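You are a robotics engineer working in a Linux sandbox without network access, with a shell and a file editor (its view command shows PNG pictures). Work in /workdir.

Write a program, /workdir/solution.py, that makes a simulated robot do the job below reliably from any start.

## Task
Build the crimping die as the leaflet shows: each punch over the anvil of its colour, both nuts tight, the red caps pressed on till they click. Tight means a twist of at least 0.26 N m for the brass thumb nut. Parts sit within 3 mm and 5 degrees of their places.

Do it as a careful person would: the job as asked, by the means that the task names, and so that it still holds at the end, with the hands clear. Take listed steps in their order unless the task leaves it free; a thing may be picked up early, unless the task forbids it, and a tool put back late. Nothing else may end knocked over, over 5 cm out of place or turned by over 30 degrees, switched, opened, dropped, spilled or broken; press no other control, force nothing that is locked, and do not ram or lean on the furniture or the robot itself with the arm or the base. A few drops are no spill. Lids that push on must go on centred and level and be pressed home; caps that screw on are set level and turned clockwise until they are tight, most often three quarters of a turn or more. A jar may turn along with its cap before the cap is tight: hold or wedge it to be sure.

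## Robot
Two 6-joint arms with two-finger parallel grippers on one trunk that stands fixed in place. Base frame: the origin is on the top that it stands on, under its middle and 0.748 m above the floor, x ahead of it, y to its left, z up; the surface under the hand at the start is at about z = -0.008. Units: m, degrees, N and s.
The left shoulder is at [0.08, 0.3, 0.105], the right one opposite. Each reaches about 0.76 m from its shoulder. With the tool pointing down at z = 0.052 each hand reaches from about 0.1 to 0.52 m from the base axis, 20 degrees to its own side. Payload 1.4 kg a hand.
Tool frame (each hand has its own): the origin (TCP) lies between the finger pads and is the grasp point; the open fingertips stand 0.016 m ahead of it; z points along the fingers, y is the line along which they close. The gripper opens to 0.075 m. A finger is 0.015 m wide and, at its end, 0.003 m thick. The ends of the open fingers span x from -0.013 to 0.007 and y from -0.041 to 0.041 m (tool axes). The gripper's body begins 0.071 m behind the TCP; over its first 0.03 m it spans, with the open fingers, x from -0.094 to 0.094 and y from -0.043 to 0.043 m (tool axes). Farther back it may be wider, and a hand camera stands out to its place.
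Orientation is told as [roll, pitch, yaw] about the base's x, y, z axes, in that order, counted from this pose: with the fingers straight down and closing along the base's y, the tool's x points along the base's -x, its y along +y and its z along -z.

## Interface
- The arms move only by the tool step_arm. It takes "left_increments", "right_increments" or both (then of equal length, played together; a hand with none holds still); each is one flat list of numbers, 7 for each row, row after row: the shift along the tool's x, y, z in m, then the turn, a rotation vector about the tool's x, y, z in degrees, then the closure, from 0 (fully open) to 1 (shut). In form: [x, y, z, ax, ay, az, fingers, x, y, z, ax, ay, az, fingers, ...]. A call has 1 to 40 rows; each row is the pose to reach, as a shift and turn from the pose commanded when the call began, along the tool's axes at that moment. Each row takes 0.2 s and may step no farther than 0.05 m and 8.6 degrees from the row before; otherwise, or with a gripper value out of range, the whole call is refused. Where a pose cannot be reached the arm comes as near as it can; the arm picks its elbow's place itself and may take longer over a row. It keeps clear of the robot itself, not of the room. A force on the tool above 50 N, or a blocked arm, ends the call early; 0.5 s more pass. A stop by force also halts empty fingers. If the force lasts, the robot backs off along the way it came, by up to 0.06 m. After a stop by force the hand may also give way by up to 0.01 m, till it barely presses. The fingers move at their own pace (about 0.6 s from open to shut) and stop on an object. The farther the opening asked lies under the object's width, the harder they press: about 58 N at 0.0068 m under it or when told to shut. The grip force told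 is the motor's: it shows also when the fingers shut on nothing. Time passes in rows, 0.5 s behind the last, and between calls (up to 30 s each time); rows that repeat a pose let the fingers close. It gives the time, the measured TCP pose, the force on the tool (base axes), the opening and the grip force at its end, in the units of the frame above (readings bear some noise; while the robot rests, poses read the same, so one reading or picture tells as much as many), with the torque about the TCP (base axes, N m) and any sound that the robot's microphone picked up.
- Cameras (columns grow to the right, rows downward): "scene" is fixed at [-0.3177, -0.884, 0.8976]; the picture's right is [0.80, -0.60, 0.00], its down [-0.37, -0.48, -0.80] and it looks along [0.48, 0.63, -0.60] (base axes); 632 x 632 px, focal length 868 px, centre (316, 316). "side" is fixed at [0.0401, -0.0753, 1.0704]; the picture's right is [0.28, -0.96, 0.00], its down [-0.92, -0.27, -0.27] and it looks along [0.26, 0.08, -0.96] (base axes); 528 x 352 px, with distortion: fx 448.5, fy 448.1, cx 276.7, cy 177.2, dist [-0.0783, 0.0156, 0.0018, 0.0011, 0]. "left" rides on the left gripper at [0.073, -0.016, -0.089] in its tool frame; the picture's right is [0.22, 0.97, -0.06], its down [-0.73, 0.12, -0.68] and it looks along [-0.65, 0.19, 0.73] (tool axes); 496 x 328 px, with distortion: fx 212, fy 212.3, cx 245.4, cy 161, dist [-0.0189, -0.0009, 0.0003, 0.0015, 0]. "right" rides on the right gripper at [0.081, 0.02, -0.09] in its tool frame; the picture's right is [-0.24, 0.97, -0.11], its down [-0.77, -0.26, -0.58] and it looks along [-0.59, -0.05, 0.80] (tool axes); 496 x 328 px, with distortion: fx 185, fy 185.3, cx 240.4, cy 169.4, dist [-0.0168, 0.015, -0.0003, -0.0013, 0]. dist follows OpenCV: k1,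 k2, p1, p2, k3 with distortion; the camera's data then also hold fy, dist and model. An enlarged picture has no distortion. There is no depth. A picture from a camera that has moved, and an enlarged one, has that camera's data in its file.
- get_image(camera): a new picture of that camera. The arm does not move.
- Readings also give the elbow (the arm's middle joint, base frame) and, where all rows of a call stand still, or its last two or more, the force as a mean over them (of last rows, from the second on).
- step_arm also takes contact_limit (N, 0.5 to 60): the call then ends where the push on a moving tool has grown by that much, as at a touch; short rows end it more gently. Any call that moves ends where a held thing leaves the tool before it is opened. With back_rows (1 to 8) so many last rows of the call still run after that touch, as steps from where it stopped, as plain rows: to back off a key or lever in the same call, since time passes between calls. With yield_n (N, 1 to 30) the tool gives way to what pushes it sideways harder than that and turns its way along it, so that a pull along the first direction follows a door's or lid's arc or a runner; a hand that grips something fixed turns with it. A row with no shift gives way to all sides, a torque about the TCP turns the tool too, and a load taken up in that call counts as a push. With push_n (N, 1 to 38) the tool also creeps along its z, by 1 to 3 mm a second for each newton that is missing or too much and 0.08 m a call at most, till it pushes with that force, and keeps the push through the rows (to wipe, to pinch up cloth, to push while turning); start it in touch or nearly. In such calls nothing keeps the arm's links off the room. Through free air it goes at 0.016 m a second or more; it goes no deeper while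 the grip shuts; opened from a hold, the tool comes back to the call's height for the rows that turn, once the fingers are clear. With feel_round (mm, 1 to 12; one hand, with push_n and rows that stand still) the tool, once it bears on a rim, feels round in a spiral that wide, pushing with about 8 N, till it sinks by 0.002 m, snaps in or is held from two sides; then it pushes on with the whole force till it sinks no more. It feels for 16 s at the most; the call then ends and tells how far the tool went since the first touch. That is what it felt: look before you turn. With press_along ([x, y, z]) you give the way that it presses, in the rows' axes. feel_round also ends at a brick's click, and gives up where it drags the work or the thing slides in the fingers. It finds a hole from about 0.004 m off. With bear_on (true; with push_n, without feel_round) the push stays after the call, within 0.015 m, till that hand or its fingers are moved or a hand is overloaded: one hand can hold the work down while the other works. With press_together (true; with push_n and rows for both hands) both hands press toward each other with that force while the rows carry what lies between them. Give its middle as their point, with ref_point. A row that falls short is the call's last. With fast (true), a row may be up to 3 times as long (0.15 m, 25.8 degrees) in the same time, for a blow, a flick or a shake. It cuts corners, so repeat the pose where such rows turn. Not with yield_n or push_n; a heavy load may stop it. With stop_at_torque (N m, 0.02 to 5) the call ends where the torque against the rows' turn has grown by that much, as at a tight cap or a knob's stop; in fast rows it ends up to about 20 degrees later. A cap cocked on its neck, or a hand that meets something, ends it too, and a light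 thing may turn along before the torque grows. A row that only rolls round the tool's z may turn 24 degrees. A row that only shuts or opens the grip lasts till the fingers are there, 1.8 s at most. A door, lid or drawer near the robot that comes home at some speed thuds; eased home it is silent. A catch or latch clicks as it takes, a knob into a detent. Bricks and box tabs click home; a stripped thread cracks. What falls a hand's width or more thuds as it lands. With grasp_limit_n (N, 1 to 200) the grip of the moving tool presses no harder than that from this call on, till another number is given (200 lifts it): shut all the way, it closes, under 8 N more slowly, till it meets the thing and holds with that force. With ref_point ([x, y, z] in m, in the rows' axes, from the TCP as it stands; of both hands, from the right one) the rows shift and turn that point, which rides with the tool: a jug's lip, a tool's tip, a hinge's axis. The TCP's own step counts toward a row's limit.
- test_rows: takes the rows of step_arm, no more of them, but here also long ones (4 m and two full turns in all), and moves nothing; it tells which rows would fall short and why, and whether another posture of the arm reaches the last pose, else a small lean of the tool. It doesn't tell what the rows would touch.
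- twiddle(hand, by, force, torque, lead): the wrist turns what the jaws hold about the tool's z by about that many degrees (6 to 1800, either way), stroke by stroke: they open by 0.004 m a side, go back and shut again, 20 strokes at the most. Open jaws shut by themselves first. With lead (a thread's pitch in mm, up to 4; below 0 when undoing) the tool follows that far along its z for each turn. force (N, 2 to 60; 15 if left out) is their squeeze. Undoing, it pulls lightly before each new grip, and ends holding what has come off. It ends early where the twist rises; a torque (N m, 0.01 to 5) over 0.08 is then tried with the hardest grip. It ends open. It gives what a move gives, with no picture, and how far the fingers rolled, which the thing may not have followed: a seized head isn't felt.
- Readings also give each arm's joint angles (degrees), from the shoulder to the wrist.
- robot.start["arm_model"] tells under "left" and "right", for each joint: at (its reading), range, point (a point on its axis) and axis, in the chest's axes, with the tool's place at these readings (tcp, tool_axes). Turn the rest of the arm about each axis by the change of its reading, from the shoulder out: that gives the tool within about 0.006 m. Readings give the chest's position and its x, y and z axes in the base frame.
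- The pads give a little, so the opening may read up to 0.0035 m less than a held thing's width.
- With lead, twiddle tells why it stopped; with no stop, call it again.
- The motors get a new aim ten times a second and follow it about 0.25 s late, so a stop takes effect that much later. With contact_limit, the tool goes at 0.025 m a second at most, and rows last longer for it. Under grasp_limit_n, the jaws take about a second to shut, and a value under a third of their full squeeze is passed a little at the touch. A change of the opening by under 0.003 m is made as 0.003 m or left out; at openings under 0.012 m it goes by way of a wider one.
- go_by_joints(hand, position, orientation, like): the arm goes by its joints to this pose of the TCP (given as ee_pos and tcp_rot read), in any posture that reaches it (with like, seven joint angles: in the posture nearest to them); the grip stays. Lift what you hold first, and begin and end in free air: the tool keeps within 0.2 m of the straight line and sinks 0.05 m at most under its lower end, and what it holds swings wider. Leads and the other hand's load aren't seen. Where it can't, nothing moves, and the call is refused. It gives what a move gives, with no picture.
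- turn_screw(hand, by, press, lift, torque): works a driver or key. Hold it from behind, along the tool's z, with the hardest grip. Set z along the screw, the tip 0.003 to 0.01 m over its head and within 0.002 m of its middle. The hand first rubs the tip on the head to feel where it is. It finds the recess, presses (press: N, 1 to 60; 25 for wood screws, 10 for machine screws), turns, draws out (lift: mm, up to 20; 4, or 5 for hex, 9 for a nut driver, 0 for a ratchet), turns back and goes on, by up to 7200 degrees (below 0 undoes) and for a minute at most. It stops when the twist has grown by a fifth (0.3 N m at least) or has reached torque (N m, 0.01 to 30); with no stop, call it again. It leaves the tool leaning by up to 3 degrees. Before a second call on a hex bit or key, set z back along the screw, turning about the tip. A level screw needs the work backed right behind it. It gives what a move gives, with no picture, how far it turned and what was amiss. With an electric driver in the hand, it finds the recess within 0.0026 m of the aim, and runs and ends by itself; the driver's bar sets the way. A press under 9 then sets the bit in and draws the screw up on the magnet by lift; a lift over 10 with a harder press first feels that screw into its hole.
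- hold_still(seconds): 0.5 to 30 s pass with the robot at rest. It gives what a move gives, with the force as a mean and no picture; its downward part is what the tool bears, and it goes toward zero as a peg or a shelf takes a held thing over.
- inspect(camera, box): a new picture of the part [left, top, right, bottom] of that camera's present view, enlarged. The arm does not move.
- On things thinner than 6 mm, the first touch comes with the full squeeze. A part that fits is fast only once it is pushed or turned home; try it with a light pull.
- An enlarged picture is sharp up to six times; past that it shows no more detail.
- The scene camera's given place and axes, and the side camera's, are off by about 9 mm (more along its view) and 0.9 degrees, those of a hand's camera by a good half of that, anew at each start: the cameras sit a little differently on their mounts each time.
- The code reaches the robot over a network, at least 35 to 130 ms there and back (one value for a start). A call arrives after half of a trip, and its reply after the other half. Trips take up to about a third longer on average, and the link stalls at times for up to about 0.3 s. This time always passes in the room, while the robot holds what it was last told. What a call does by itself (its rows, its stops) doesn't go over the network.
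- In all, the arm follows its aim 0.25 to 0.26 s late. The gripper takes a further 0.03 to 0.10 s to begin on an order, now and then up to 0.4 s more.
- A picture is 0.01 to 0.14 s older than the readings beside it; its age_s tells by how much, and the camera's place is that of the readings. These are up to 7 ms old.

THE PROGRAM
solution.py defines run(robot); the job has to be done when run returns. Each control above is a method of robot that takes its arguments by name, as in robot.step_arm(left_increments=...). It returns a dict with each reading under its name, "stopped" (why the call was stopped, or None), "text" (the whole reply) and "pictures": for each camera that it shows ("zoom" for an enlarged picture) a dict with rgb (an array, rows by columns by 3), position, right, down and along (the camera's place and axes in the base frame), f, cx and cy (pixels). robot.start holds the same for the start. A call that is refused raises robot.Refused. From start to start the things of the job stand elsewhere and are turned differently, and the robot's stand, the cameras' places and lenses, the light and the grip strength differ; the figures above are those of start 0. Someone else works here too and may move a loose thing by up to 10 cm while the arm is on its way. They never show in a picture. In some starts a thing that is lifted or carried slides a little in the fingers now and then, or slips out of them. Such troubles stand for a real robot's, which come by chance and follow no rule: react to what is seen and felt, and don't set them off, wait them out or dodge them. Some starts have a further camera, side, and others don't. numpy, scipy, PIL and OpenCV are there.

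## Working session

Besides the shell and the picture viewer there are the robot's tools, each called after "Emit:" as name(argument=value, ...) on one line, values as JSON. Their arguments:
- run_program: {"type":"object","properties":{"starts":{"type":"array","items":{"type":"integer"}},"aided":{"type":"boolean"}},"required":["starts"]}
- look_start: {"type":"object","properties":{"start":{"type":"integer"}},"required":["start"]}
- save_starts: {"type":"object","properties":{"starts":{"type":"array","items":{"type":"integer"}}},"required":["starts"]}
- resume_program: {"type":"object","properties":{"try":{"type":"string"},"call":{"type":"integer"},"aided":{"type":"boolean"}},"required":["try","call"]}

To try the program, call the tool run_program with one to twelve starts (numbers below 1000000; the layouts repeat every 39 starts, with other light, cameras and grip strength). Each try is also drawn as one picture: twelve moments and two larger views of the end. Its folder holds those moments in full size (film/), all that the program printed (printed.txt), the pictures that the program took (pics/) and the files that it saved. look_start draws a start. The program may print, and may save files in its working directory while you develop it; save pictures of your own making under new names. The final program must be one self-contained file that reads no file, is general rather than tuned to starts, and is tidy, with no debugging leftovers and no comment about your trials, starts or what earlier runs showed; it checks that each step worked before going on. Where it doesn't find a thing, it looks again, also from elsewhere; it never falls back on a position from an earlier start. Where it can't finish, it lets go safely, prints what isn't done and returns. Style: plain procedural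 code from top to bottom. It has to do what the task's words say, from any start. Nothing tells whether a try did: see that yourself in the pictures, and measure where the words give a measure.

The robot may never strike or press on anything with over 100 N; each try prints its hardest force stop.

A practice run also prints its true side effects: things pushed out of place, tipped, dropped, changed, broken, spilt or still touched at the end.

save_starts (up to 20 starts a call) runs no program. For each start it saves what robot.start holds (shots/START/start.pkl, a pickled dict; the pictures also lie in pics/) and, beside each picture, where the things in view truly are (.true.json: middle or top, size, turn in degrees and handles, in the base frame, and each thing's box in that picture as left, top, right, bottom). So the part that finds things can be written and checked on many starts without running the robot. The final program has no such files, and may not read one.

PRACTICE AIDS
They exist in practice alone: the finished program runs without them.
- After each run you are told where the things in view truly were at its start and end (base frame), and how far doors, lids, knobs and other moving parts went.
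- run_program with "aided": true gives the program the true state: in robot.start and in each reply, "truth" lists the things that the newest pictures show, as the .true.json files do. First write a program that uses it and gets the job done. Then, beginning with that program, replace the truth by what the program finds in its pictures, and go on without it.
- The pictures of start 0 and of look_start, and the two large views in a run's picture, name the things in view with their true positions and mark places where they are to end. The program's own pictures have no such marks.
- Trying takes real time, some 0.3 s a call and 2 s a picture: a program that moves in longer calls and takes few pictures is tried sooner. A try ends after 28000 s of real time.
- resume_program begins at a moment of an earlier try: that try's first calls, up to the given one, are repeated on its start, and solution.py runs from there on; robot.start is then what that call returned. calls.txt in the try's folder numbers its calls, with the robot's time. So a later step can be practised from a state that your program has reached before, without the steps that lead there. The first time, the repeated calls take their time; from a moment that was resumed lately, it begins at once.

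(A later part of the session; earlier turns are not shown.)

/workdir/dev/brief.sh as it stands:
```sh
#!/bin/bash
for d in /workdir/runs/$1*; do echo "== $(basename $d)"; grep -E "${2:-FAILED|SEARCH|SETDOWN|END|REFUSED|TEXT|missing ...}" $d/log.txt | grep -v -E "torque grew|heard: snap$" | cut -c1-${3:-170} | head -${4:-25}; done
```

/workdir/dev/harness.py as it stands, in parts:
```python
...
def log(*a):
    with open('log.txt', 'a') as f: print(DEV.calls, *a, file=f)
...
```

Emit:
run_program(starts=[39,44,45,49,51,52,53,54,56])

```text
start 39: the program ran to its end; ended at 1077 s after 861 calls; force stops 0; side effects: none; picture: runs/055_start39/film.png
truly, at the start (base frame, m): die shoe middle [0.282, -0.013, 0.043], turned -95.0 degrees; black anvil middle [0.314, 0.403, 0.008], turned -134.0 degrees; black punch middle [0.437, -0.226, 0.013], turned 137.0 degrees; gold anvil middle [0.374, 0.22, 0.008], turned -53.0 degrees; white terminal guide middle [0.308, 0.192, 0.001], turned -68.0 degrees; stop collar middle [0.141, 0.14, 0.001], turned 162.0 degrees; green die spring middle [0.238, 0.181, 0.009], turned 164.0 degrees; stop collar middle [0.177, 0.069, 0.001], turned -36.0 degrees; green die spring middle [0.27, 0.114, 0.009], turned 8.0 degrees; blue punch plate middle [0.383, -0.074, 0.013], turned 84.0 degrees; clamp bridge middle [0.371, -0.415, 0.006], turned -62.0 degrees; brass thumb nut middle [0.321, 0.114, 0.001], turned -58.0 degrees; red pillar cap middle [0.144, -0.069, -0.001], turned 71.0 degrees; brass thumb nut middle [0.242, -0.207, 0.001], turned -78.0 degrees; red pillar cap middle [0.259, -0.137, -0.001], turned 137.0 degrees; wooden punch block middle [0.373, -0.223, 0.035], turned 85.0 degrees
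truly, at the end (base frame, m): die shoe middle [0.282, -0.013, 0.043], turned -95.0 degrees; black anvil middle [0.284, 0.002, 0.02], turned 85.0 degrees; gold anvil middle [0.281, -0.027, 0.02], turned -95.0 degrees; white terminal guide middle [0.248, -0.01, 0.022], turned -95.0 degrees; stop collar middle [0.289, 0.056, 0.022], turned -105.0 degrees; green die spring middle [0.289, 0.057, 0.048], turned 159.0 degrees; stop collar middle [0.276, -0.082, 0.022], turned 173.0 degrees; green die spring middle [0.276, -0.083, 0.048], turned -8.0 degrees; blue punch plate middle [0.282, -0.013, 0.087], turned 84.0 degrees; clamp bridge middle [0.282, -0.012, 0.096], turned 84.0 degrees; brass thumb nut middle [0.279, -0.049, 0.11], turned 138.0 degrees; red pillar cap middle [0.289, 0.056, 0.093], turned 58.0 degrees; brass thumb nut middle [0.286, 0.024, 0.11], turned 115.0 degrees; red pillar cap middle [0.276, -0.082, 0.093], turned 138.0 degrees; wooden punch block middle [0.373, -0.223, 0.035], turned 85.0 degrees
The die is built.

start 44: the program ran to its end; ended at 1130 s after 873 calls; force stops 0; side effects: none; picture: runs/055_start44/film.png
truly, at the start (base frame, m): die shoe middle [0.238, 0.134, 0.046], turned 157.0 degrees; black anvil middle [0.387, 0.019, 0.012], turned -56.0 degrees; black punch middle [0.081, 0.04, 0.016], turned 129.0 degrees; gold anvil middle [0.234, 0.285, 0.012], turned 50.0 degrees; gold punch middle [0.42, -0.153, 0.016], turned -24.0 degrees; white terminal guide middle [0.125, 0.423, 0.004], turned -173.0 degrees; stop collar middle [0.453, 0.053, 0.004], turned 29.0 degrees; green die spring middle [0.144, 0.273, 0.013], turned -161.0 degrees; stop collar middle [0.194, -0.251, 0.004], turned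 0.0 degrees; green die spring middle [0.229, 0.228, 0.013], turned 64.0 degrees; blue punch plate middle [0.396, 0.332, 0.017], turned 92.0 degrees; clamp bridge middle [0.309, -0.071, 0.01], turned 141.0 degrees; brass thumb nut middle [0.25, -0.162, 0.004], turned 41.0 degrees; red pillar cap middle [0.249, 0.358, 0.002], turned -64.0 degrees; brass thumb nut middle [0.33, 0.588, 0.004], turned 84.0 degrees; red pillar cap middle [0.341, 0.201, 0.002], turned -131.0 degrees
truly, at the end (base frame, m): die shoe middle [0.238, 0.134, 0.046], turned 157.0 degrees; black anvil middle [0.252, 0.129, 0.024], turned 157.0 degrees; black punch middle [0.251, 0.128, 0.075], turned 156.0 degrees; gold anvil middle [0.226, 0.14, 0.024], turned -23.0 degrees; gold punch middle [0.226, 0.14, 0.075], turned -24.0 degrees; white terminal guide middle [0.252, 0.166, 0.025], turned 157.0 degrees; stop collar middle [0.302, 0.106, 0.025], turned 8.0 degrees; green die spring middle [0.174, 0.161, 0.051], turned -121.0 degrees; stop collar middle [0.175, 0.162, 0.025], turned 14.0 degrees; green die spring middle [0.303, 0.107, 0.051], turned 58.0 degrees; blue punch plate middle [0.239, 0.134, 0.09], turned -24.0 degrees; clamp bridge middle [0.239, 0.134, 0.099], turned 156.0 degrees; brass thumb nut middle [0.205, 0.149, 0.112], turned 59.0 degrees; red pillar cap middle [0.175, 0.161, 0.096], turned -114.0 degrees; brass thumb nut middle [0.272, 0.119, 0.112], turned 123.0 degrees; red pillar cap middle [0.302, 0.107, 0.096], turned -152.0 degrees
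The die is built.

start 45: the program ran to its end; ended at 1137 s after 890 calls; force stops 0; side effects: none; picture: runs/055_start45/film.png
truly, at the start (base frame, m): die shoe middle [0.326, 0.163, 0.039], turned -90.0 degrees; black anvil middle [0.232, 0.135, 0.006], turned -56.0 degrees; black punch middle [0.235, 0.247, 0.01], turned -13.0 degrees; gold anvil middle [0.336, 0.375, 0.006], turned -160.0 degrees; gold punch middle [0.241, -0.103, 0.01], turned -141.0 degrees; white terminal guide middle [0.182, 0.579, -0.001], turned -36.0 degrees; stop collar middle [0.403, 0.609, -0.001], turned 159.0 degrees; green die spring middle [0.323, 0.495, 0.007], turned -119.0 degrees; stop collar middle [0.378, 0.285, -0.001], turned 7.0 degrees; green die spring middle [0.134, 0.412, 0.007], turned -74.0 degrees; blue punch plate middle [0.423, 0.494, 0.011], turned -94.0 degrees; clamp bridge middle [0.124, -0.075, 0.004], turned -106.0 degrees; brass thumb nut middle [0.171, 0.126, -0.001], turned 146.0 degrees; red pillar cap middle [0.18, -0.181, -0.003], turned 154.0 degrees; brass thumb nut middle [0.3, -0.121, -0.001], turned -13.0 degrees; red pillar cap middle [0.345, -0.23, -0.003], turned -5.0 degrees
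truly, at the end (base frame, m): die shoe middle [0.326, 0.163, 0.039], turned -90.0 degrees; black anvil middle [0.326, 0.176, 0.018], turned -90.0 degrees; black punch middle [0.326, 0.177, 0.067], turned -90.0 degrees; gold anvil middle [0.326, 0.149, 0.018], turned 90.0 degrees; gold punch middle [0.326, 0.149, 0.067], turned -90.0 degrees; white terminal guide middle [0.293, 0.162, 0.018], turned 90.0 degrees; stop collar middle [0.325, 0.229, 0.018], turned 80.0 degrees; green die spring middle [0.325, 0.23, 0.044], turned -174.0 degrees; stop collar middle [0.326, 0.096, 0.018], turned -41.0 degrees; green die spring middle [0.326, 0.096, 0.044], turned -117.0 degrees; blue punch plate middle [0.326, 0.163, 0.081], turned 90.0 degrees; clamp bridge middle [0.326, 0.163, 0.09], turned -90.0 degrees; brass thumb nut middle [0.326, 0.198, 0.102], turned 2.0 degrees; red pillar cap middle [0.325, 0.229, 0.087], turned -50.0 degrees; brass thumb nut middle [0.326, 0.128, 0.102], turned 100.0 degrees; red pillar cap middle [0.326, 0.097, 0.087], turned 70.0 degrees
The die is built.

start 49: the program ran to its end; ended at 1172 s after 875 calls; force stops 0; side effects: none; picture: runs/055_start49/film.png
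truly, at the start (base frame, m): die shoe middle [0.345, 0.003, 0.042], turned -63.0 degrees; black anvil middle [0.437, 0.361, 0.007], turned 62.0 degrees; black punch middle [0.124, -0.113, 0.011], turned 161.0 degrees; gold anvil middle [0.438, 0.267, 0.007], turned 2.0 degrees; gold punch middle [0.3, -0.269, 0.011], turned 168.0 degrees; white terminal guide middle [0.227, 0.016, 0.0], turned -94.0 degrees; stop collar middle [0.283, 0.328, 0.0], turned -85.0 degrees; green die spring middle [0.294, 0.377, 0.008], turned 139.0 degrees; stop collar middle [0.148, 0.223, 0.0], turned 103.0 degrees; green die spring middle [0.366, 0.357, 0.008], turned -101.0 degrees; blue punch plate middle [0.34, 0.216, 0.012], turned 103.0 degrees; clamp bridge middle [0.185, -0.142, 0.005], turned 77.0 degrees; brass thumb nut middle [0.275, -0.212, 0.0], turned -104.0 degrees; red pillar cap middle [0.367, -0.37, -0.002], turned -136.0 degrees; brass thumb nut middle [0.376, -0.243, 0.0], turned -21.0 degrees; red pillar cap middle [0.5, -0.305, -0.002], turned -87.0 degrees
truly, at the end (base frame, m): die shoe middle [0.345, 0.003, 0.042], turned -63.0 degrees; black anvil middle [0.338, 0.016, 0.019], turned -63.0 degrees; black punch middle [0.338, 0.016, 0.071], turned 117.0 degrees; gold anvil middle [0.351, -0.009, 0.019], turned -63.0 degrees; gold punch middle [0.351, -0.01, 0.071], turned 117.0 degrees; white terminal guide middle [0.313, -0.012, 0.02], turned -63.0 degrees; stop collar middle [0.313, 0.065, 0.02], turned -175.0 degrees; green die spring middle [0.314, 0.066, 0.047], turned 82.0 degrees; stop collar middle [0.376, -0.059, 0.02], turned -76.0 degrees; green die spring middle [0.376, -0.06, 0.047], turned 83.0 degrees; blue punch plate middle [0.345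, 0.003, 0.086], turned 116.0 degrees; clamp bridge middle [0.345, 0.002, 0.095], turned 116.0 degrees; brass thumb nut middle [0.328, 0.036, 0.108], turned -4.0 degrees; red pillar cap middle [0.313, 0.065, 0.092], turned -23.0 degrees; brass thumb nut middle [0.361, -0.03, 0.108], turned -42.0 degrees; red pillar cap middle [0.376, -0.059, 0.092], turned -172.0 degrees
The die is built.

start 51: the program ran to its end; ended at 1252 s after 922 calls; force stops 0; side effects: none; picture: runs/055_start51/film.png
truly, at the start (base frame, m): die shoe middle [0.233, 0.003, 0.043], turned -134.0 degrees; black anvil middle [0.303, 0.145, 0.01], turned 30.0 degrees; black punch middle [0.417, 0.092, 0.014], turned -10.0 degrees; gold anvil middle [0.364, 0.322, 0.01], turned -3.0 degrees; gold punch middle [0.323, -0.19, 0.014], turned -45.0 degrees; white terminal guide middle [0.198, 0.335, 0.003], turned -140.0 degrees; stop collar middle [0.329, -0.144, 0.003], turned -173.0 degrees; green die spring middle [0.404, 0.132, 0.011], turned 82.0 degrees; stop collar middle [0.335, 0.114, 0.003], turned 58.0 degrees; green die spring middle [0.448, 0.183, 0.011], turned 28.0 degrees; blue punch plate middle [0.445, -0.018, 0.014], turned 82.0 degrees; clamp bridge middle [0.218, -0.312, 0.008], turned 36.0 degrees; brass thumb nut middle [0.151, -0.467, 0.003], turned -178.0 degrees; red pillar cap middle [0.185, 0.142, 0.001], turned 115.0 degrees; brass thumb nut middle [0.269, -0.163, 0.003], turned 28.0 degrees; red pillar cap middle [0.067, -0.129, 0.001], turned 80.0 degrees
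truly, at the end (base frame, m): die shoe middle [0.233, 0.004, 0.043], turned -135.0 degrees; black anvil middle [0.243, 0.013, 0.021], turned 45.0 degrees; black punch middle [0.242, 0.014, 0.07], turned -135.0 degrees; gold anvil middle [0.223, -0.006, 0.021], turned -135.0 degrees; gold punch middle [0.223, -0.006, 0.07], turned 45.0 degrees; white terminal guide middle [0.21, 0.027, 0.022], turned 45.0 degrees; stop collar middle [0.186, -0.043, 0.022], turned -151.0 degrees; green die spring middle [0.186, -0.043, 0.047], turned 69.0 degrees; stop collar middle [0.28, 0.05, 0.022], turned 49.0 degrees; green die spring middle [0.28, 0.05, 0.047], turned 1.0 degrees; blue punch plate middle [0.233, 0.004, 0.084], turned 44.0 degrees; clamp bridge middle [0.233, 0.003, 0.093], turned 44.0 degrees; brass thumb nut middle [0.258, 0.028, 0.105], turned 77.0 degrees; red pillar cap middle [0.28, 0.05, 0.09], turned 104.0 degrees; brass thumb nut middle [0.208, -0.021, 0.105], turned -67.0 degrees; red pillar cap middle [0.186, -0.043, 0.09], turned -72.0 degrees
The die is built.

start 52: the program ran to its end; ended at 1158 s after 896 calls; force stops 0; side effects: none; picture: runs/055_start52/film.png
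truly, at the start (base frame, m): die shoe middle [0.265, -0.101, 0.04], turned -92.0 degrees; black anvil middle [0.347, 0.151, 0.007], turned -155.0 degrees; black punch middle [0.108, -0.083, 0.012], turned 159.0 degrees; gold anvil middle [0.058, 0.147, 0.007], turned -42.0 degrees; gold punch middle [0.291, -0.255, 0.012], turned 119.0 degrees; white terminal guide middle [0.41, 0.133, 0.001], turned -57.0 degrees; stop collar middle [0.141, 0.08, 0.001], turned 98.0 degrees; green die spring middle [0.362, -0.123, 0.008], turned -13.0 degrees; stop collar middle [0.149, -0.393, 0.001], turned 34.0 degrees; green die spring middle [0.547, 0.266, 0.008], turned -3.0 degrees; blue punch plate middle [0.284, 0.117, 0.012], turned 99.0 degrees; clamp bridge middle [0.215, -0.428, 0.005], turned 71.0 degrees; brass thumb nut middle [0.261, -0.431, 0.001], turned -71.0 degrees; red pillar cap middle [0.413, -0.092, -0.001], turned -26.0 degrees; brass thumb nut middle [0.35, -0.214, 0.001], turned 73.0 degrees; red pillar cap middle [0.126, -0.196, -0.001], turned -152.0 degrees
truly, at the end (base frame, m): die shoe middle [0.265, -0.101, 0.04], turned -92.0 degrees; black anvil middle [0.265, -0.087, 0.019], turned 88.0 degrees; black punch middle [0.266, -0.087, 0.068], turned 88.0 degrees; gold anvil middle [0.264, -0.114, 0.019], turned 88.0 degrees; gold punch middle [0.264, -0.114, 0.068], turned -93.0 degrees; white terminal guide middle [0.232, -0.1, 0.02], turned -92.0 degrees; stop collar middle [0.267, -0.035, 0.02], turned 32.0 degrees; green die spring middle [0.267, -0.034, 0.045], turned 31.0 degrees; stop collar middle [0.263, -0.167, 0.02], turned 149.0 degrees; green die spring middle [0.263, -0.167, 0.045], turned -66.0 degrees; blue punch plate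 middle [0.265, -0.101, 0.082], turned 88.0 degrees; clamp bridge middle [0.264, -0.101, 0.09], turned -93.0 degrees; brass thumb nut middle [0.263, -0.135, 0.103], turned -102.0 degrees; red pillar cap middle [0.267, -0.035, 0.088], turned 17.0 degrees; red pillar cap middle [0.263, -0.166, 0.088], turned 115.0 degrees; wooden punch block middle [0.379, -0.337, 0.01], turned -110.0 degrees
The die is built.

start 53: the program ran to its end; ended at 1384 s after 1590 calls; force stops 0; side effects: die nut0 was turned back after it was tightened; picture: runs/055_start53/film.png
truly, at the start (base frame, m): die shoe middle [0.293, 0.07, 0.042], turned 93.0 degrees; black anvil middle [0.386, 0.144, 0.008], turned -167.0 degrees; black punch middle [0.178, 0.141, 0.013], turned -150.0 degrees; gold anvil middle [0.376, 0.261, 0.008], turned -53.0 degrees; gold punch middle [0.262, -0.317, 0.013], turned -51.0 degrees; white terminal guide middle [0.127, 0.062, 0.001], turned 8.0 degrees; stop collar middle [0.415, 0.501, 0.001], turned -18.0 degrees; green die spring middle [0.243, 0.25, 0.009], turned 15.0 degrees; stop collar middle [0.34, 0.489, 0.001], turned -99.0 degrees; green die spring middle [0.441, 0.209, 0.009], turned 103.0 degrees; blue punch plate middle [0.452, 0.085, 0.013], turned -85.0 degrees; clamp bridge middle [0.271, -0.125, 0.006], turned 177.0 degrees; brass thumb nut middle [0.533, -0.21, 0.001], turned 155.0 degrees; red pillar cap middle [0.089, -0.113, -0.001], turned -64.0 degrees; brass thumb nut middle [0.137, -0.086, 0.001], turned 62.0 degrees; red pillar cap middle [0.243, -0.172, -0.001], turned 80.0 degrees
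truly, at the end (base frame, m): die shoe middle [0.286, -0.061, 0.042], turned 177.0 degrees; black anvil middle [0.299, -0.063, 0.02], turned -3.0 degrees; black punch middle [0.3, -0.062, 0.07], turned -3.0 degrees; gold anvil middle [0.272, -0.061, 0.02], turned -3.0 degrees; gold punch middle [0.272, -0.06, 0.07], turned -3.0 degrees; white terminal guide middle [0.287, -0.028, 0.021], turned 177.0 degrees; stop collar middle [0.218, -0.057, 0.021], turned -91.0 degrees; green die spring middle [0.218, -0.058, 0.047], turned 95.0 degrees; stop collar middle [0.353, -0.065, 0.021], turned 172.0 degrees; green die spring middle [0.353, -0.065, 0.047], turned 142.0 degrees; blue punch plate middle [0.286, -0.061, 0.084], turned -3.0 degrees; clamp bridge middle [0.286, -0.06, 0.093], turned 176.0 degrees; red pillar cap middle [0.089, -0.113, -0.001], turned -64.0 degrees; brass thumb nut middle [0.321, -0.063, 0.106], turned 35.0 degrees; red pillar cap middle [0.243, -0.172, -0.001], turned 80.0 degrees
Not done: nut, cap, cap

start 54: the program ran to its end; ended at 629 s after 828 calls; force stops 0; side effects: none; picture: runs/055_start54/film.png
truly, at the start (base frame, m): die shoe middle [0.226, 0.035, 0.049], turned 88.0 degrees; black anvil middle [0.368, 0.165, 0.015], turned 177.0 degrees; black punch middle [0.359, -0.365, 0.019], turned 171.0 degrees; gold anvil middle [0.407, 0.282, 0.015], turned -101.0 degrees; gold punch middle [0.456, 0.114, 0.019], turned 74.0 degrees; white terminal guide middle [0.214, 0.395, 0.008], turned 110.0 degrees; stop collar middle [0.316, 0.146, 0.008], turned -103.0 degrees; green die spring middle [0.492, 0.319, 0.016], turned -81.0 degrees; stop collar middle [0.174, 0.239, 0.008], turned 32.0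 degrees; green die spring middle [0.325, 0.088, 0.016], turned 90.0 degrees; blue punch plate middle [0.396, 0.008, 0.02], turned 174.0 degrees; clamp bridge middle [0.318, -0.134, 0.013], turned 39.0 degrees; brass thumb nut middle [0.277, -0.242, 0.008], turned -57.0 degrees; red pillar cap middle [0.225, -0.089, 0.006], turned -7.0 degrees; brass thumb nut middle [0.299, -0.304, 0.008], turned -171.0 degrees; red pillar cap middle [0.426, -0.118, 0.006], turned -2.0 degrees
truly, at the end (base frame, m): die shoe middle [0.11, 0.089, 0.049], turned 88.0 degrees; black anvil middle [0.109, 0.075, 0.027], turned -92.0 degrees; black punch middle [0.359, -0.365, 0.019], turned 171.0 degrees; gold anvil middle [0.111, 0.102, 0.027], turned 88.0 degrees; gold punch middle [0.456, 0.114, 0.019], turned 74.0 degrees; white terminal guide middle [0.144, 0.087, 0.028], turned -92.0 degrees; stop collar middle [0.113, 0.156, 0.028], turned 118.0 degrees; green die spring middle [0.492, 0.319, 0.016], turned -81.0 degrees; stop collar middle [0.108, 0.021, 0.028], turned -138.0 degrees; green die spring middle [0.325, 0.088, 0.016], turned 90.0 degrees; blue punch plate middle [0.396, 0.008, 0.02], turned 174.0 degrees; clamp bridge middle [0.318, -0.134, 0.013], turned 39.0 degrees; brass thumb nut middle [0.277, -0.242, 0.008], turned -57.0 degrees; red pillar cap middle [0.225, -0.089, 0.006], turned -7.0 degrees; brass thumb nut middle [0.299, -0.304, 0.008], turned -171.0 degrees; red pillar cap middle [0.426, -0.118, 0.006], turned -2.0 degrees
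Not done: collar, spring, spring, plate, black punch, gold punch, bridge, nut, nut, cap, cap

start 56: the program ran to its end; ended at 1175 s after 940 calls; force stops 0; side effects: none; picture: runs/055_start56/film.png
truly, at the start (base frame, m): die shoe middle [0.004, -0.468, 0.043], turned 9.0 degrees; black anvil middle [0.282, 0.045, 0.009], turned 77.0 degrees; black punch middle [0.402, -0.273, 0.014], turned -173.0 degrees; gold anvil middle [0.027, 0.088, 0.009], turned 142.0 degrees; gold punch middle [0.253, -0.478, 0.014], turned 72.0 degrees; white terminal guide middle [0.509, -0.45, 0.002], turned -23.0 degrees; stop collar middle [0.221, -0.356, 0.002], turned 124.0 degrees; green die spring middle [0.369, -0.085, 0.01], turned 90.0 degrees; stop collar middle [0.216, -0.224, 0.002], turned 161.0 degrees; green die spring middle [0.309, 0.001, 0.01], turned -79.0 degrees; blue punch plate middle [0.306, -0.316, 0.014], turned -73.0 degrees; clamp bridge middle [0.36, 0.088, 0.007], turned 125.0 degrees; brass thumb nut middle [0.307, -0.607, 0.002], turned -21.0 degrees; red pillar cap middle [0.261, -0.552, 0.0], turned -35.0 degrees; brass thumb nut middle [0.292, 0.123, 0.002], turned 109.0 degrees; red pillar cap middle [0.091, -0.091, 0.0], turned 44.0 degrees
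truly, at the end (base frame, m): die shoe middle [0.005, -0.468, 0.043], turned 9.0 degrees; black anvil middle [-0.009, -0.47, 0.021], turned -171.0 degrees; black punch middle [-0.009, -0.47, 0.071], turned 9.0 degrees; gold anvil middle [0.019, -0.466, 0.021], turned 9.0 degrees; gold punch middle [0.018, -0.465, 0.071], turned 9.0 degrees; white terminal guide middle [0.01, -0.5, 0.022], turned -171.0 degrees; stop collar middle [-0.062, -0.479, 0.022], turned -10.0 degrees; green die spring middle [0.071, -0.457, 0.048], turned -54.0 degrees; stop collar middle [0.071, -0.457, 0.022], turned -3.0 degrees; green die spring middle [-0.062, -0.479, 0.048], turned 116.0 degrees; blue punch plate middle [0.005, -0.468, 0.085], turned -171.0 degrees; clamp bridge middle [0.005, -0.468, 0.094], turned 9.0 degrees; brass thumb nut middle [-0.03, -0.473, 0.107], turned -124.0 degrees; red pillar cap middle [-0.062, -0.479, 0.091], turned -133.0 degrees; brass thumb nut middle [0.04, -0.462, 0.107], turned -158.0 degrees; red pillar cap middle [0.071, -0.457, 0.091], turned -28.0 degrees
The die is built.
```

```bash
cd /workdir; dev/brief.sh 055 "FAILED [^fa]|SEARCH|SETDOWN|END|REFUSED|TEXT step_arm [^s]|left the|thud" 110 14
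```

```text
== 055_start39
658   FAILED take
660 SEARCH nut(320,107,-42)
861 END 15 1660 58 1077
== 055_start44
304   FAILED take
305 SEARCH guide(120,426,7)
873 END 15 1578 48 1130
== 055_start45
295   FAILED take
296 SEARCH guide(172,581,143)
890 END 15 1560 45 1137
== 055_start49
875 END 15 1640 46 1172
== 055_start51
297   FAILED take
298 SEARCH guide(201,332,-139)
336 SETDOWN
922 END 15 1684 53 1252
== 055_start52
289 SETDOWN
896 END 15 1913 46 1158
== 055_start53
485   TEXT step_arm stopped in row 1 (left hand): the held thing left the tool; the commanded pose is now the 
486   FAILED travel
486   FAILED hover
486   FAILED insert
489 SEARCH black punch(170,145,30)
522 SETDOWN
536 SEARCH black punch(380,189,-90 tilt 82)
570 SETDOWN
584 SEARCH black punch(172,87,132)
645   TEXT step_arm stopped in row 4 (right hand): the held thing left the tool; the commanded pose is now the
646   FAILED travel
646   FAILED hover
646   FAILED insert
649 SEARCH gold punch(276,-299,-41)
== 055_start54
387   FAILED enter
391   FAILED sight_die
391 SEARCH die
399   TEXT step_arm stopped in row 8 (left hand): the held thing left the tool; the commanded pose is now the 
400   FAILED travel
408   FAILED hover
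408   FAILED insert
410 SEARCH collar(200,144,-35)
828 END 4 698 61 629
== 055_start56
336   FAILED measure_held
337 SETDOWN
349   FAILED measure_held
385   FAILED take
386 SEARCH guide(505,-447,-22)
940 END 15 1553 64 1174
```

```bash
cd /workdir; cat > dev/L.sh <<'E'
#!/bin/bash
awk -v a=$2 -v b=$3 '$1>=a && $1<=b' /workdir/runs/$1/log.txt | sed -E 's/ +/ /g' | cut -c1-${4:-130}
E
chmod +x dev/L.sh; dev/L.sh 055_start54 345 440 | head -50; echo; dev/L.sh 055_start53 690 1600 100 | grep -v -E "twist|torque grew| at \[| plate q| held q" | head -70
```

```text
345 at [ 0.47 -0.17 75.63] lag -0.3 [0.1, -3.3, 1.9] 0.0239
353 at [-0.3 0.63 -0.69] lag 3.9 [-1.9, -0.8, 2.6] 0.0239
356 fit#35 collar q 0.80 shown 0.44 [ 0.15 0.23 -1.1 -2.66 -1.13 -0.09]
356 CHECKPOINT before collar
356 JOB collar(322,144,113) left cost 2.3 width 26.0 lean 10 [-23. 30. 94. 70. -3. 32.]
359 fit#36 collar q 0.87 shown 1.00 [ 2.3 0.38 0.11 0.06 -0.01 -1.99]
361 fit#37 collar q 0.88 shown 1.00 [-0.18 0.26 0.21 -0.06 -0.06 -0.56]
367 fit#38 collar held q 0.89 shown 0.71 [-0.11 0.35 -0.41 -0.15 -0.1 0.02]
368 width 0.0244 52.4
370 fit#39 shoe q 0.98 shown 0.43 [ 0.74 -0.25 0.5 -0.13 -0.16 -0.06]
371 fit#40 collar held q 0.92 shown 0.71 [-0.17 0. 0. -0.15 -0.02 -0.02]
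372 at [ 0.51 0. 90.68] lag -1.2 [-0.4, 0.7, -0.5] 0.0244
373 fit#41 collar held q 0.91 shown 0.71 [-0.14 -0.06 0.05 -0.09 -0.06 -0.01]
374 fit#42 shoe q 0.97 shown 0.41 [-0.23 0.4 0.01 -0.1 -0.13 -0.04]
375 fit#43 shoe q 0.95 shown 0.09 [-0.01 -0.17 -0.06 -0.16 0.01 0.06]
376 at [ 0.17 0.71 85.13] lag 0.0 [-0.1, 1.6, 0.0] 0.0244
377 at [ 0.04 0.34 84.61] lag 0.4 [0.1, 0.1, 0.9] 0.0244
378 at [-0.73 -0.16 76. ] lag 0.7 [-0.4, 0.1, 0.3] 0.0244
387 at [-0.55 -0.76 41.64] lag 18.3 [-1.1, -1.9, 12.0] 0.0158
387 FAILED enter
388 at [-0.46 -0.65 41.96] lag 0.3 [1.3, 0.4, -0.1] 0.0158
391 fit#44 shoe q 0.33 shown 0.57 [-3.42 7.47 0.64 -0.2 -0.08 -0.72]
391 FAILED sight_die
391 SEARCH die
399 TEXT step_arm stopped in row 8 (left hand): the held thing left the tool; the commanded pose is now the measured one
400 FAILED travel
408 die shoe(118,87,87)
408 FAILED hover
408 FAILED insert
409 FAILED follow
409 FAILED follow
410 SEARCH collar(200,144,-35)
431 FOUND [] missing ['collar']

697 SEARCH gold punch(301,-191,90 tilt 102)
719 FOUND ['gold punch(299,-192,-88 tilt 82) 0.95'] missing []
719 JOB gold punch(299,-192,-88 tilt 82) left cost 6.0 width 21.9 lean 41 [-60. 36. 88. 14. -21. -22
723 fit#101 gold punch q 0.78 shown 1.00 [ 0.42 -1.35 2.18 0.07 -0.25 0.05]
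725 fit#102 gold punch q 0.29 shown 0.84 [-1.9 1.67 4.44 0.07 0.12 0.16]
725 FAILED take
725 width 0.0347 0.0
727 SEARCH gold punch(297,-190,-88 tilt 82)
750 FOUND ['gold punch(235,-263,-76 tilt 82) 0.90'] missing []
750 JOB gold punch(235,-263,-76 tilt 82) right cost 4.3 width 21.9 lean 32 [ 50. 10. 134. 57. -25. 4
752 fit#103 gold punch q 0.86 shown 1.00 [ 0.34 -0.43 0.9 0.69 0.39 0.3 ]
754 fit#104 gold punch q 0.83 shown 1.00 [ 0.25 0.12 0.25 -0.06 0.48 0.39]
761 width 0.0206 56.1
761 SETDOWN
776 SEARCH gold punch(340,-190,135)
797 FOUND ['gold punch(340,-190,135) 0.90'] missing []
797 JOB gold punch(340,-190,135) right cost 2.2 width 21.9 lean 21 [ 24. 7. 116. 51. -20. -68.]
799 fit#107 gold punch q 0.85 shown 1.00 [-0.38 -0.7 -0.25 -0.06 -0.25 -0.16]
801 fit#108 gold punch q 0.93 shown 1.00 [ 0.04 -0.01 0.27 -0.16 -0.26 -0.24]
808 width 0.0206 55.7
810 fit#110 shoe q 0.99 shown 0.12 [-0.23 0.98 -0.48 -0.04 -0. -0.19]
814 fit#113 shoe q 1.00 shown 0.13 [ 0.09 0.47 0.36 -0.02 -0.07 0.05]
825 fit#115 gold punch q 0.85 shown 0.50 [-1.1 0.08 -0. -0.05 0.51 0.1 ]
825 CHECKPOINT before bridge
825 JOB bridge(267,-122,177) left cost 1.6 width 27.8 lean 7 [-62. 50. 56. 66. 3. 59.]
828 fit#116 bridge q 0.77 shown 1.00 [-0.78 0.96 0.72 0. 0.02 0.3 ]
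830 fit#117 bridge q 0.81 shown 1.00 [ 0.31 0.34 0.59 -0.02 0.02 -0.01]
837 width 0.0274 56.0
839 fit#119 shoe q 0.99 shown 0.16 [ 0.07 -1.04 -0.03 0. 0.1 0.15]
843 fit#122 shoe q 0.99 shown 0.16 [ 0.38 -0.28 0.3 -0.02 0.01 0.01]
853 fit#124 bridge q 0.77 shown 0.91 [ 0.45 -0.73 -0.07 -0.22 -0.17 0.02]
853 CHECKPOINT before nut
854 JOB nut(132,-85,63) left cost 1.4 width 23.8 lean 0 [-81. 39. 76. 61. -3. -6.]
856 fit#125 nut q 0.71 shown 1.00 [ 0.28 -1.72 0.04 0.06 -0. 0.21]
858 fit#126 nut q 0.57 shown 0.99 [-0.29 0.23 0.01 -0.05 -0.06 0.02]
865 width 0.0235 56.0
867 fit#128 shoe q 0.99 shown 0.15 [-0.73 0.67 -0.21 -0.06 0.05 -0.28]
871 fit#131 shoe q 0.99 shown 0.15 [ 0.64 0.49 -0.25 -0.05 -0.01 0.08]
879 fit#133 nut q 0.54 shown 1.00 [ 0.12 -1.55 0.38 -0.35 -0.64 0.63]
882 fit#134 shoe q 0.91 shown 0.36 [-1. -0.95 0.61 0.06 0.24 0.12]
883 fit#135 shoe q 0.91 shown 0.36 [-0.05 0.02 0.37 0.02 0.23 0.01]
944 FAILED follow
944 DRAW left 33 lean 0
969 CHECKPOINT before nut
969 JOB nut(531,-205,151) right cost 5.4 width 23.8 lean 21 [11. 41. 75. 45. -4. -9.]
972 fit#137 nut q 0.67 shown 1.00 [ 0.73 -0.22 0.42 0.11 -0.02 -0.82]
974 fit#138 nut q 0.59 shown 1.00 [-0.39 -0.35 0.36 0.28 -0.13 0.51]
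981 width 0.0235 56.1
983 fit#140 shoe q 0.91 shown 0.09 [ 0.18 0.22 -0.83 -0.03 -0.15 -0.37]
987 fit#143 shoe q 0.91 shown 0.11 [-0.29 0.5 -0.81 -0.05 -0.02 0.02]
1006 FAILED enter
1010 fit#145 shoe q 0.82 shown 0.15 [ 0.93 0.35 0.21 0.13 0.05 -0.15]
1012 FAILED follow
1014 FAILED hover
1014 FAILED insert
1014 SETDOWN
1021 FAILED looks_bare
1028 FAILED looks_bare
1035 FAILED looks_bare
1042 FAILED looks_bare
1049 FAILED looks_bare
1056 FAILED looks_bare
1063 FAILED looks_bare
1070 FAILED looks_bare
1077 FAILED looks_bare
1084 FAILED looks_bare
1091 FAILED looks_bare
1098 FAILED looks_bare
1105 FAILED looks_bare
1112 FAILED looks_bare
```

```bash
cd /workdir; dev/L.sh 055_start53 980 1014 110; dev/L.sh 055_start53 1112 1600 120 | grep -v looks_bare | head -20; grep -c looks_bare runs/055_start53/log.txt; ls runs/055_start53/film; ls runs/055_start53/pics | wc -l
```

```text
980 fit#139 nut held q 0.64 shown 0.70 [-0.07 -0.93 0.56 0.15 0.04 -0.02]
981 width 0.0235 56.1
983 fit#140 shoe q 0.91 shown 0.09 [ 0.18 0.22 -0.83 -0.03 -0.15 -0.37]
984 fit#141 nut held q 0.60 shown 0.70 [-0.03 0.56 -0.18 1.88 -0.11 -0.02]
985 at [ 0.33 1.96 20.71] lag 0.8 [-0.8, -1.6, -1.6] 0.0235
986 fit#142 nut held q 0.68 shown 0.70 [-0.01 0.58 -0.09 2.11 -0.06 -0.04]
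987 fit#143 shoe q 0.91 shown 0.11 [-0.29 0.5 -0.81 -0.05 -0.02 0.02]
987 plate q 0.94 [ 0.24 -0.2 -0.33 0.52 -0. -0.24]
988 fit#144 plate q 0.82 shown 0.16 [ 0.16 0.01 -0.02 0.02 0.04 -0.02]
989 at [-1.09 0.5 7.45] lag -3.7 [2.1, 2.6, 1.2] 0.023
990 at [-0.52 1.24 9.2 ] lag -5.3 [-0.1, -0.8, -0.5] 0.023
991 at [ 1.16 -0.33 9.31] lag 1.9 [0.6, 1.4, 3.1] 0.023
992 at [0.53 0.18 7.15] lag -0.3 [2.5, 3.6, 4.7] 0.023
993 at [ 0.61 -0.72 7.72] lag 0.3 [2.5, 3.7, 2.9] 0.023
994 at [-0.42 -0.22 7.21] lag -0.2 [1.8, 3.0, 3.2] 0.023
995 at [-0.49 -0.22 7.42] lag -0.0 [2.5, 3.0, 3.0] 0.023
996 at [-0.9 -0.74 7.24] lag -0.2 [2.0, 5.2, 3.4] 0.023
997 at [0.13 0.49 7.4 ] lag -0.0 [2.0, 2.3, 1.7] 0.023
998 at [-0.1 -0.1 7.7] lag 0.3 [2.7, 4.7, 3.8] 0.023
999 at [-0.03 0.77 7.61] lag 0.2 [1.9, 2.9, 3.2] 0.023
1000 at [ 2.01 -0.48 9.23] lag 1.8 [2.4, 3.6, 3.1] 0.023
1001 at [-0.16 1.02 8.75] lag 1.3 [5.1, 8.5, 3.9] 0.0232
1002 at [-0.38 -0.55 7.64] lag 0.2 [2.5, 2.8, 2.5] 0.023
1003 at [0.9 0.79 7.66] lag 0.2 [5.5, 8.7, 5.2] 0.023
1004 at [-0.09 0.46 7.64] lag 0.2 [2.4, 5.0, 3.4] 0.023
1005 at [0.77 0.81 7.24] lag -0.2 [3.1, 2.3, 4.3] 0.023
1006 at [-0.34 -0.8 7.41] lag -0.0 [2.3, 3.6, 3.2] 0.023
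1006 FAILED enter
1007 at [0.57 0.67 7.4 ] lag -0.0 [1.0, 0.4, 0.1] 0.023
1010 fit#145 shoe q 0.82 shown 0.15 [ 0.93 0.35 0.21 0.13 0.05 -0.15]
1011 fit#146 nut held q 0.44 shown 0.71 [-0.01 -0.33 -0.34 6.07 0.02 -0.03]
1012 fit#147 nut held q 0.77 shown 0.70 [-0.04 -0.19 -0.34 7.21 0.04 -0. ]
1012 FAILED follow
1012 at [-3.45 1.82 13.97] lag -4.8 [3.8, 5.5, 0.9] 0.0229
1013 at [-2.26 1.84 10.15] lag -3.8 [1.0, 2.6, -0.8] 0.0229
1014 FAILED hover
1014 FAILED insert
1014 SETDOWN
1169 TEXT step_arm stopped in row 5 (right hand): the held thing left the tool; the commanded pose is now the measured o
1170 FAILED travel
1170 FAILED set_down
1173 SEARCH nut(220,34,-20)
1196 FOUND [] missing ['nut']
1204 FOUND [] missing ['nut']
1212 FOUND [] missing ['nut']
1398 FOUND [] missing ['nut']
1586 FOUND [] missing ['nut']
1590 END 12 1841 92 1384
22
00_0s.png
01_35s.png
02_86s.png
03_137s.png
04_215s.png
05_342s.png
06_471s.png
07_723s.png
08_849s.png
09_1003s.png
10_1237s.png
11_1384s.png
1908
```

View /workdir/runs/055_start53/film.png

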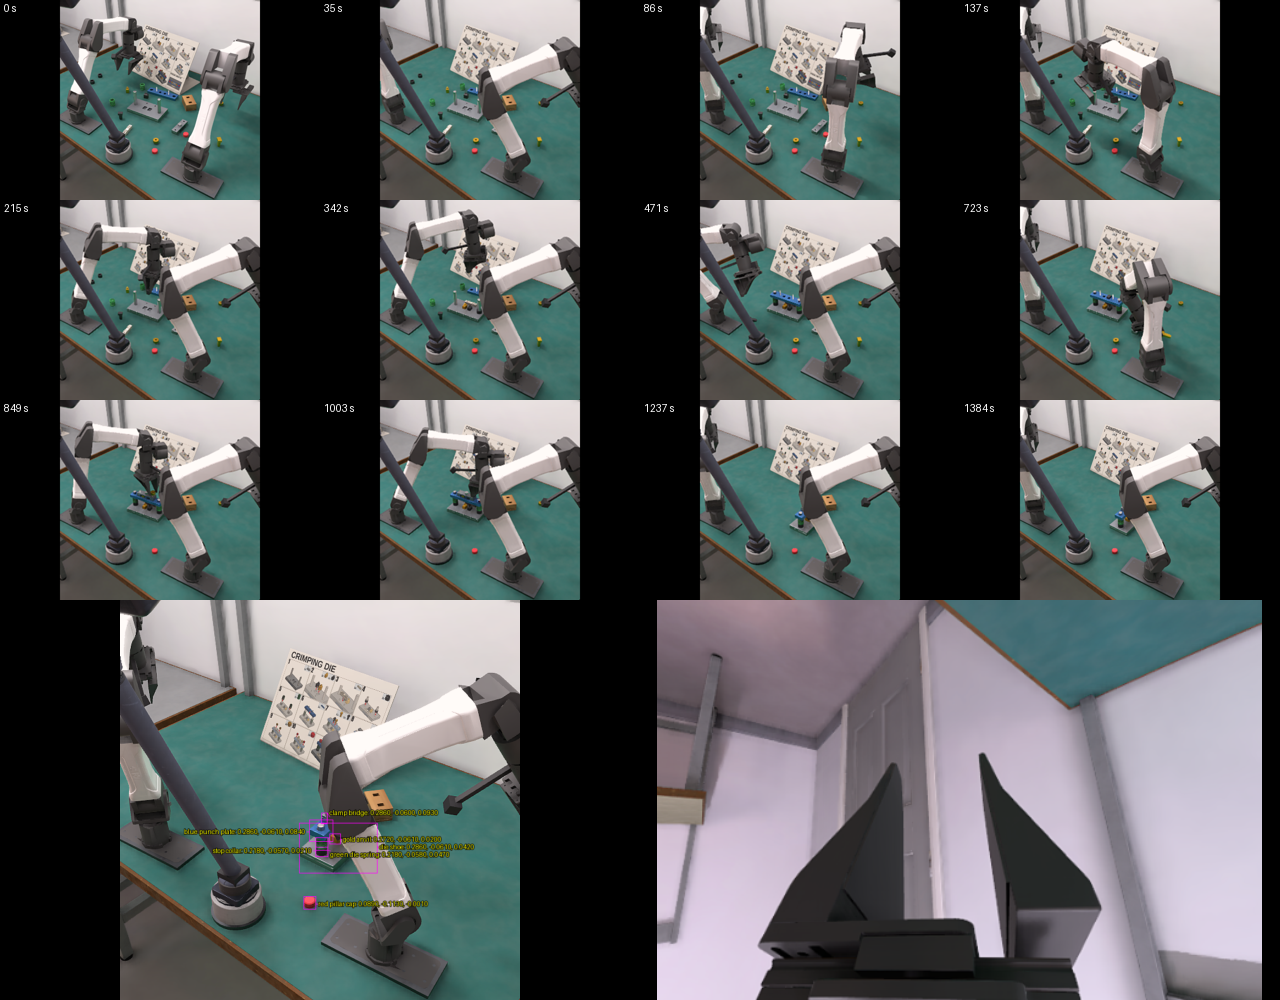

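```bash
cd /workdir && wc -l src/*.py && cat src/h_handle.py
```

```text
  205 src/a_geometry.py
  127 src/b_shapes.py
  227 src/c_vision.py
  271 src/d_motion.py
  164 src/e_calibrate.py
  311 src/f_survey.py
  143 src/g_plan.py
  108 src/h_handle.py
  295 src/i_assemble.py
   95 src/j_run.py
 1946 total


# ---------------------------------------------------------------- taking and setting down

def lead_now(hand):
    """How far the command stands off the tool, in the tool's frame."""
    return vec(inv(tool_now(hand)) @ tool_aimed(hand))


def close_in(hand, poses):
    """Goes through the tool poses one by one, correcting the command by the readings."""
    lead = 0.6 * lead_now(hand)
    for pose in poses:
        if not glide(hand, pose @ unvec(lead), 0.006):
            return False
        lead += 0.5 * vec(inv(tool_now(hand)) @ pose)
    return True


def through(hand, poses, step=0.004):
    stops = [tool_aimed(hand), *poses]
    return follow(hand, np.vstack([tool_line(a, b, step) for a, b in zip(stops, stops[1:])]))


def take(plan):
    """Picks the thing up. False if it is not where it was, or does not stay in the fingers."""
    hand, thing, grip = plan.hand, plan.thing, plan.grip
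    thing.pose = plan.start
    over = min(corners_of(thing)[:, 2].max() + HOVER - (plan.start @ grip.reach @ shift(z=0.016))[2, 3], 0.035)
    S.closure[hand] = closure_for(grip.width + SPARE_TO_TAKE)
    if not (park(OTHER[hand]) and travel(hand, joints_for(hand, up(thing.pose @ grip.reach, LIFT)))):
        return False
    for doubt, heights in ((0.008, [over]), (0.003, [over - 0.007, 0.005, 0])):
        fit = look_at(hand, thing, doubt, lying(thing.rest, (5, 5, 1.2), (0.4, 0.4, 4)))
        if fit.quality < 0.45 or fit.shown < 0.5:
            return False
        thing.pose = on_bench(fit.pose, thing.rest)
        if not close_in(hand, up(fit.pose @ grip.reach, np.array(heights))):
            return False
    set_fingers(hand, grip.width + 0.004)
    set_fingers(hand, 0)
    if not grip.width - 0.005 < opening(hand) < grip.width + 0.002:
        return False
    S.held[hand], S.grip[hand], S.in_hand[hand] = thing, grip, inv(tool_now(hand)) @ fit.pose
    measure_held(hand)
    return move_by(hand, LIFT, 0.009)


def holding(hand):
    return S.held[hand] is not None and opening(hand) > 0.003


def measure_held(hand):
    """Finds how the held part sits. The pads keep it centred and square, but it can slide and swivel between them.
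    A slight swivel is hard to see, so it is not carried over from one look to the next. A cap's edges may be faint."""
    pads, faint = S.grip[hand].tool @ PADS, 0.28 if S.held[hand].kind == "cap" else 0.45
    slip = vec(inv(PADS) @ S.in_hand[hand] @ pads)
    believed = PADS @ unvec(slip * [1, 0, 1, 0, abs(slip[4]) > np.radians(5), 0]) @ inv(pads)
    arm = lever(inv(PADS) @ believed)
    for sunk, doubt, slide, swivel, enough in ((0, 0.003, 1.5, 2, 0.55), (0, 0.01, 6, 12, 0.5),
                                               (0.013, 0.008, 6, 12, 0.6), (0, 0.002, 0.5, 1, faint)):
        S.in_hand[hand] = shift(z=sunk) @ believed
        fit = look_at(hand, S.held[hand], doubt, arm.T @ within([slide, 0.2, slide], [0.5, swivel, 0.5]) @ arm)
        if fit.quality > enough and holding(hand):
            S.in_hand[hand] = inv(tool_now(hand)) @ fit.pose
            return True
    return False


def lift_off(hand, rise):
    """Draws the open hand straight up."""
    top = up(tool_aimed(hand), rise)
    return any(glide(hand, top, 0.01) for _ in range(2))


def let_go(hand, rise):
    thing = S.held[hand]
    thing.pose, S.held[hand] = pose_of(thing), None
    set_fingers(hand, max(opening(hand), S.grip[hand].width - 0.001) + SPARE_TO_LEAVE + 0.001)
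    return lift_off(hand, rise)


def looks_bare(hand, point):
    """Whether the bench round a point is bare, as far as the fingers and the held part let it be seen."""
    pic, thing = wide_picture(hand), S.held[hand]
    own = silhouette(pic, SHAPES[thing.kind], inv(eye(pic)) @ pose_of(thing) @ scaled(S.scale))
    spot = silhouette(pic, shape([cone(25, 25, 0, 1)], step=50), inv(eye(pic)) @ shift(*point[:2]))
    seen = hues(pic)[spot > morph(own, cv2.MORPH_DILATE, 15)]
    return np.isin(seen, (GREEN, COIL)).sum() >= 0.85 * (seen != UNSEEN).sum()


def set_down(hand, spots):
    """Leaves the held part on the bench, in the easiest pose of the first of these spots that is free."""
    thing, blocks = S.held[hand], obstacles(hand)
    for spot in spots:
        goal, cost = easiest(hand, spot, inv(S.in_hand[hand]), LIFT, opening(hand) + SPARE_TO_LEAVE, blocks)
        if cost == np.inf or not holding(hand):
            continue
        q = joints_for(hand, up(goal, LIFT) @ inv(S.in_hand[hand]))
        if travel(hand, raised(hand, q, OVER_ALL - LIFT)) and looks_bare(hand, goal[:3, 3]) and travel(hand, q):
            measure_held(hand)
            close_in(hand, up(goal, np.array([0.012, 0.004])) @ inv(S.in_hand[hand]))
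            move_by(hand, -0.007, 0.003)
            let_go(hand, LIFT + 0.003)
            thing.rest = S.grip[hand].rest
            thing.pose = on_bench(thing.pose, thing.rest)
            return True
    return False
```

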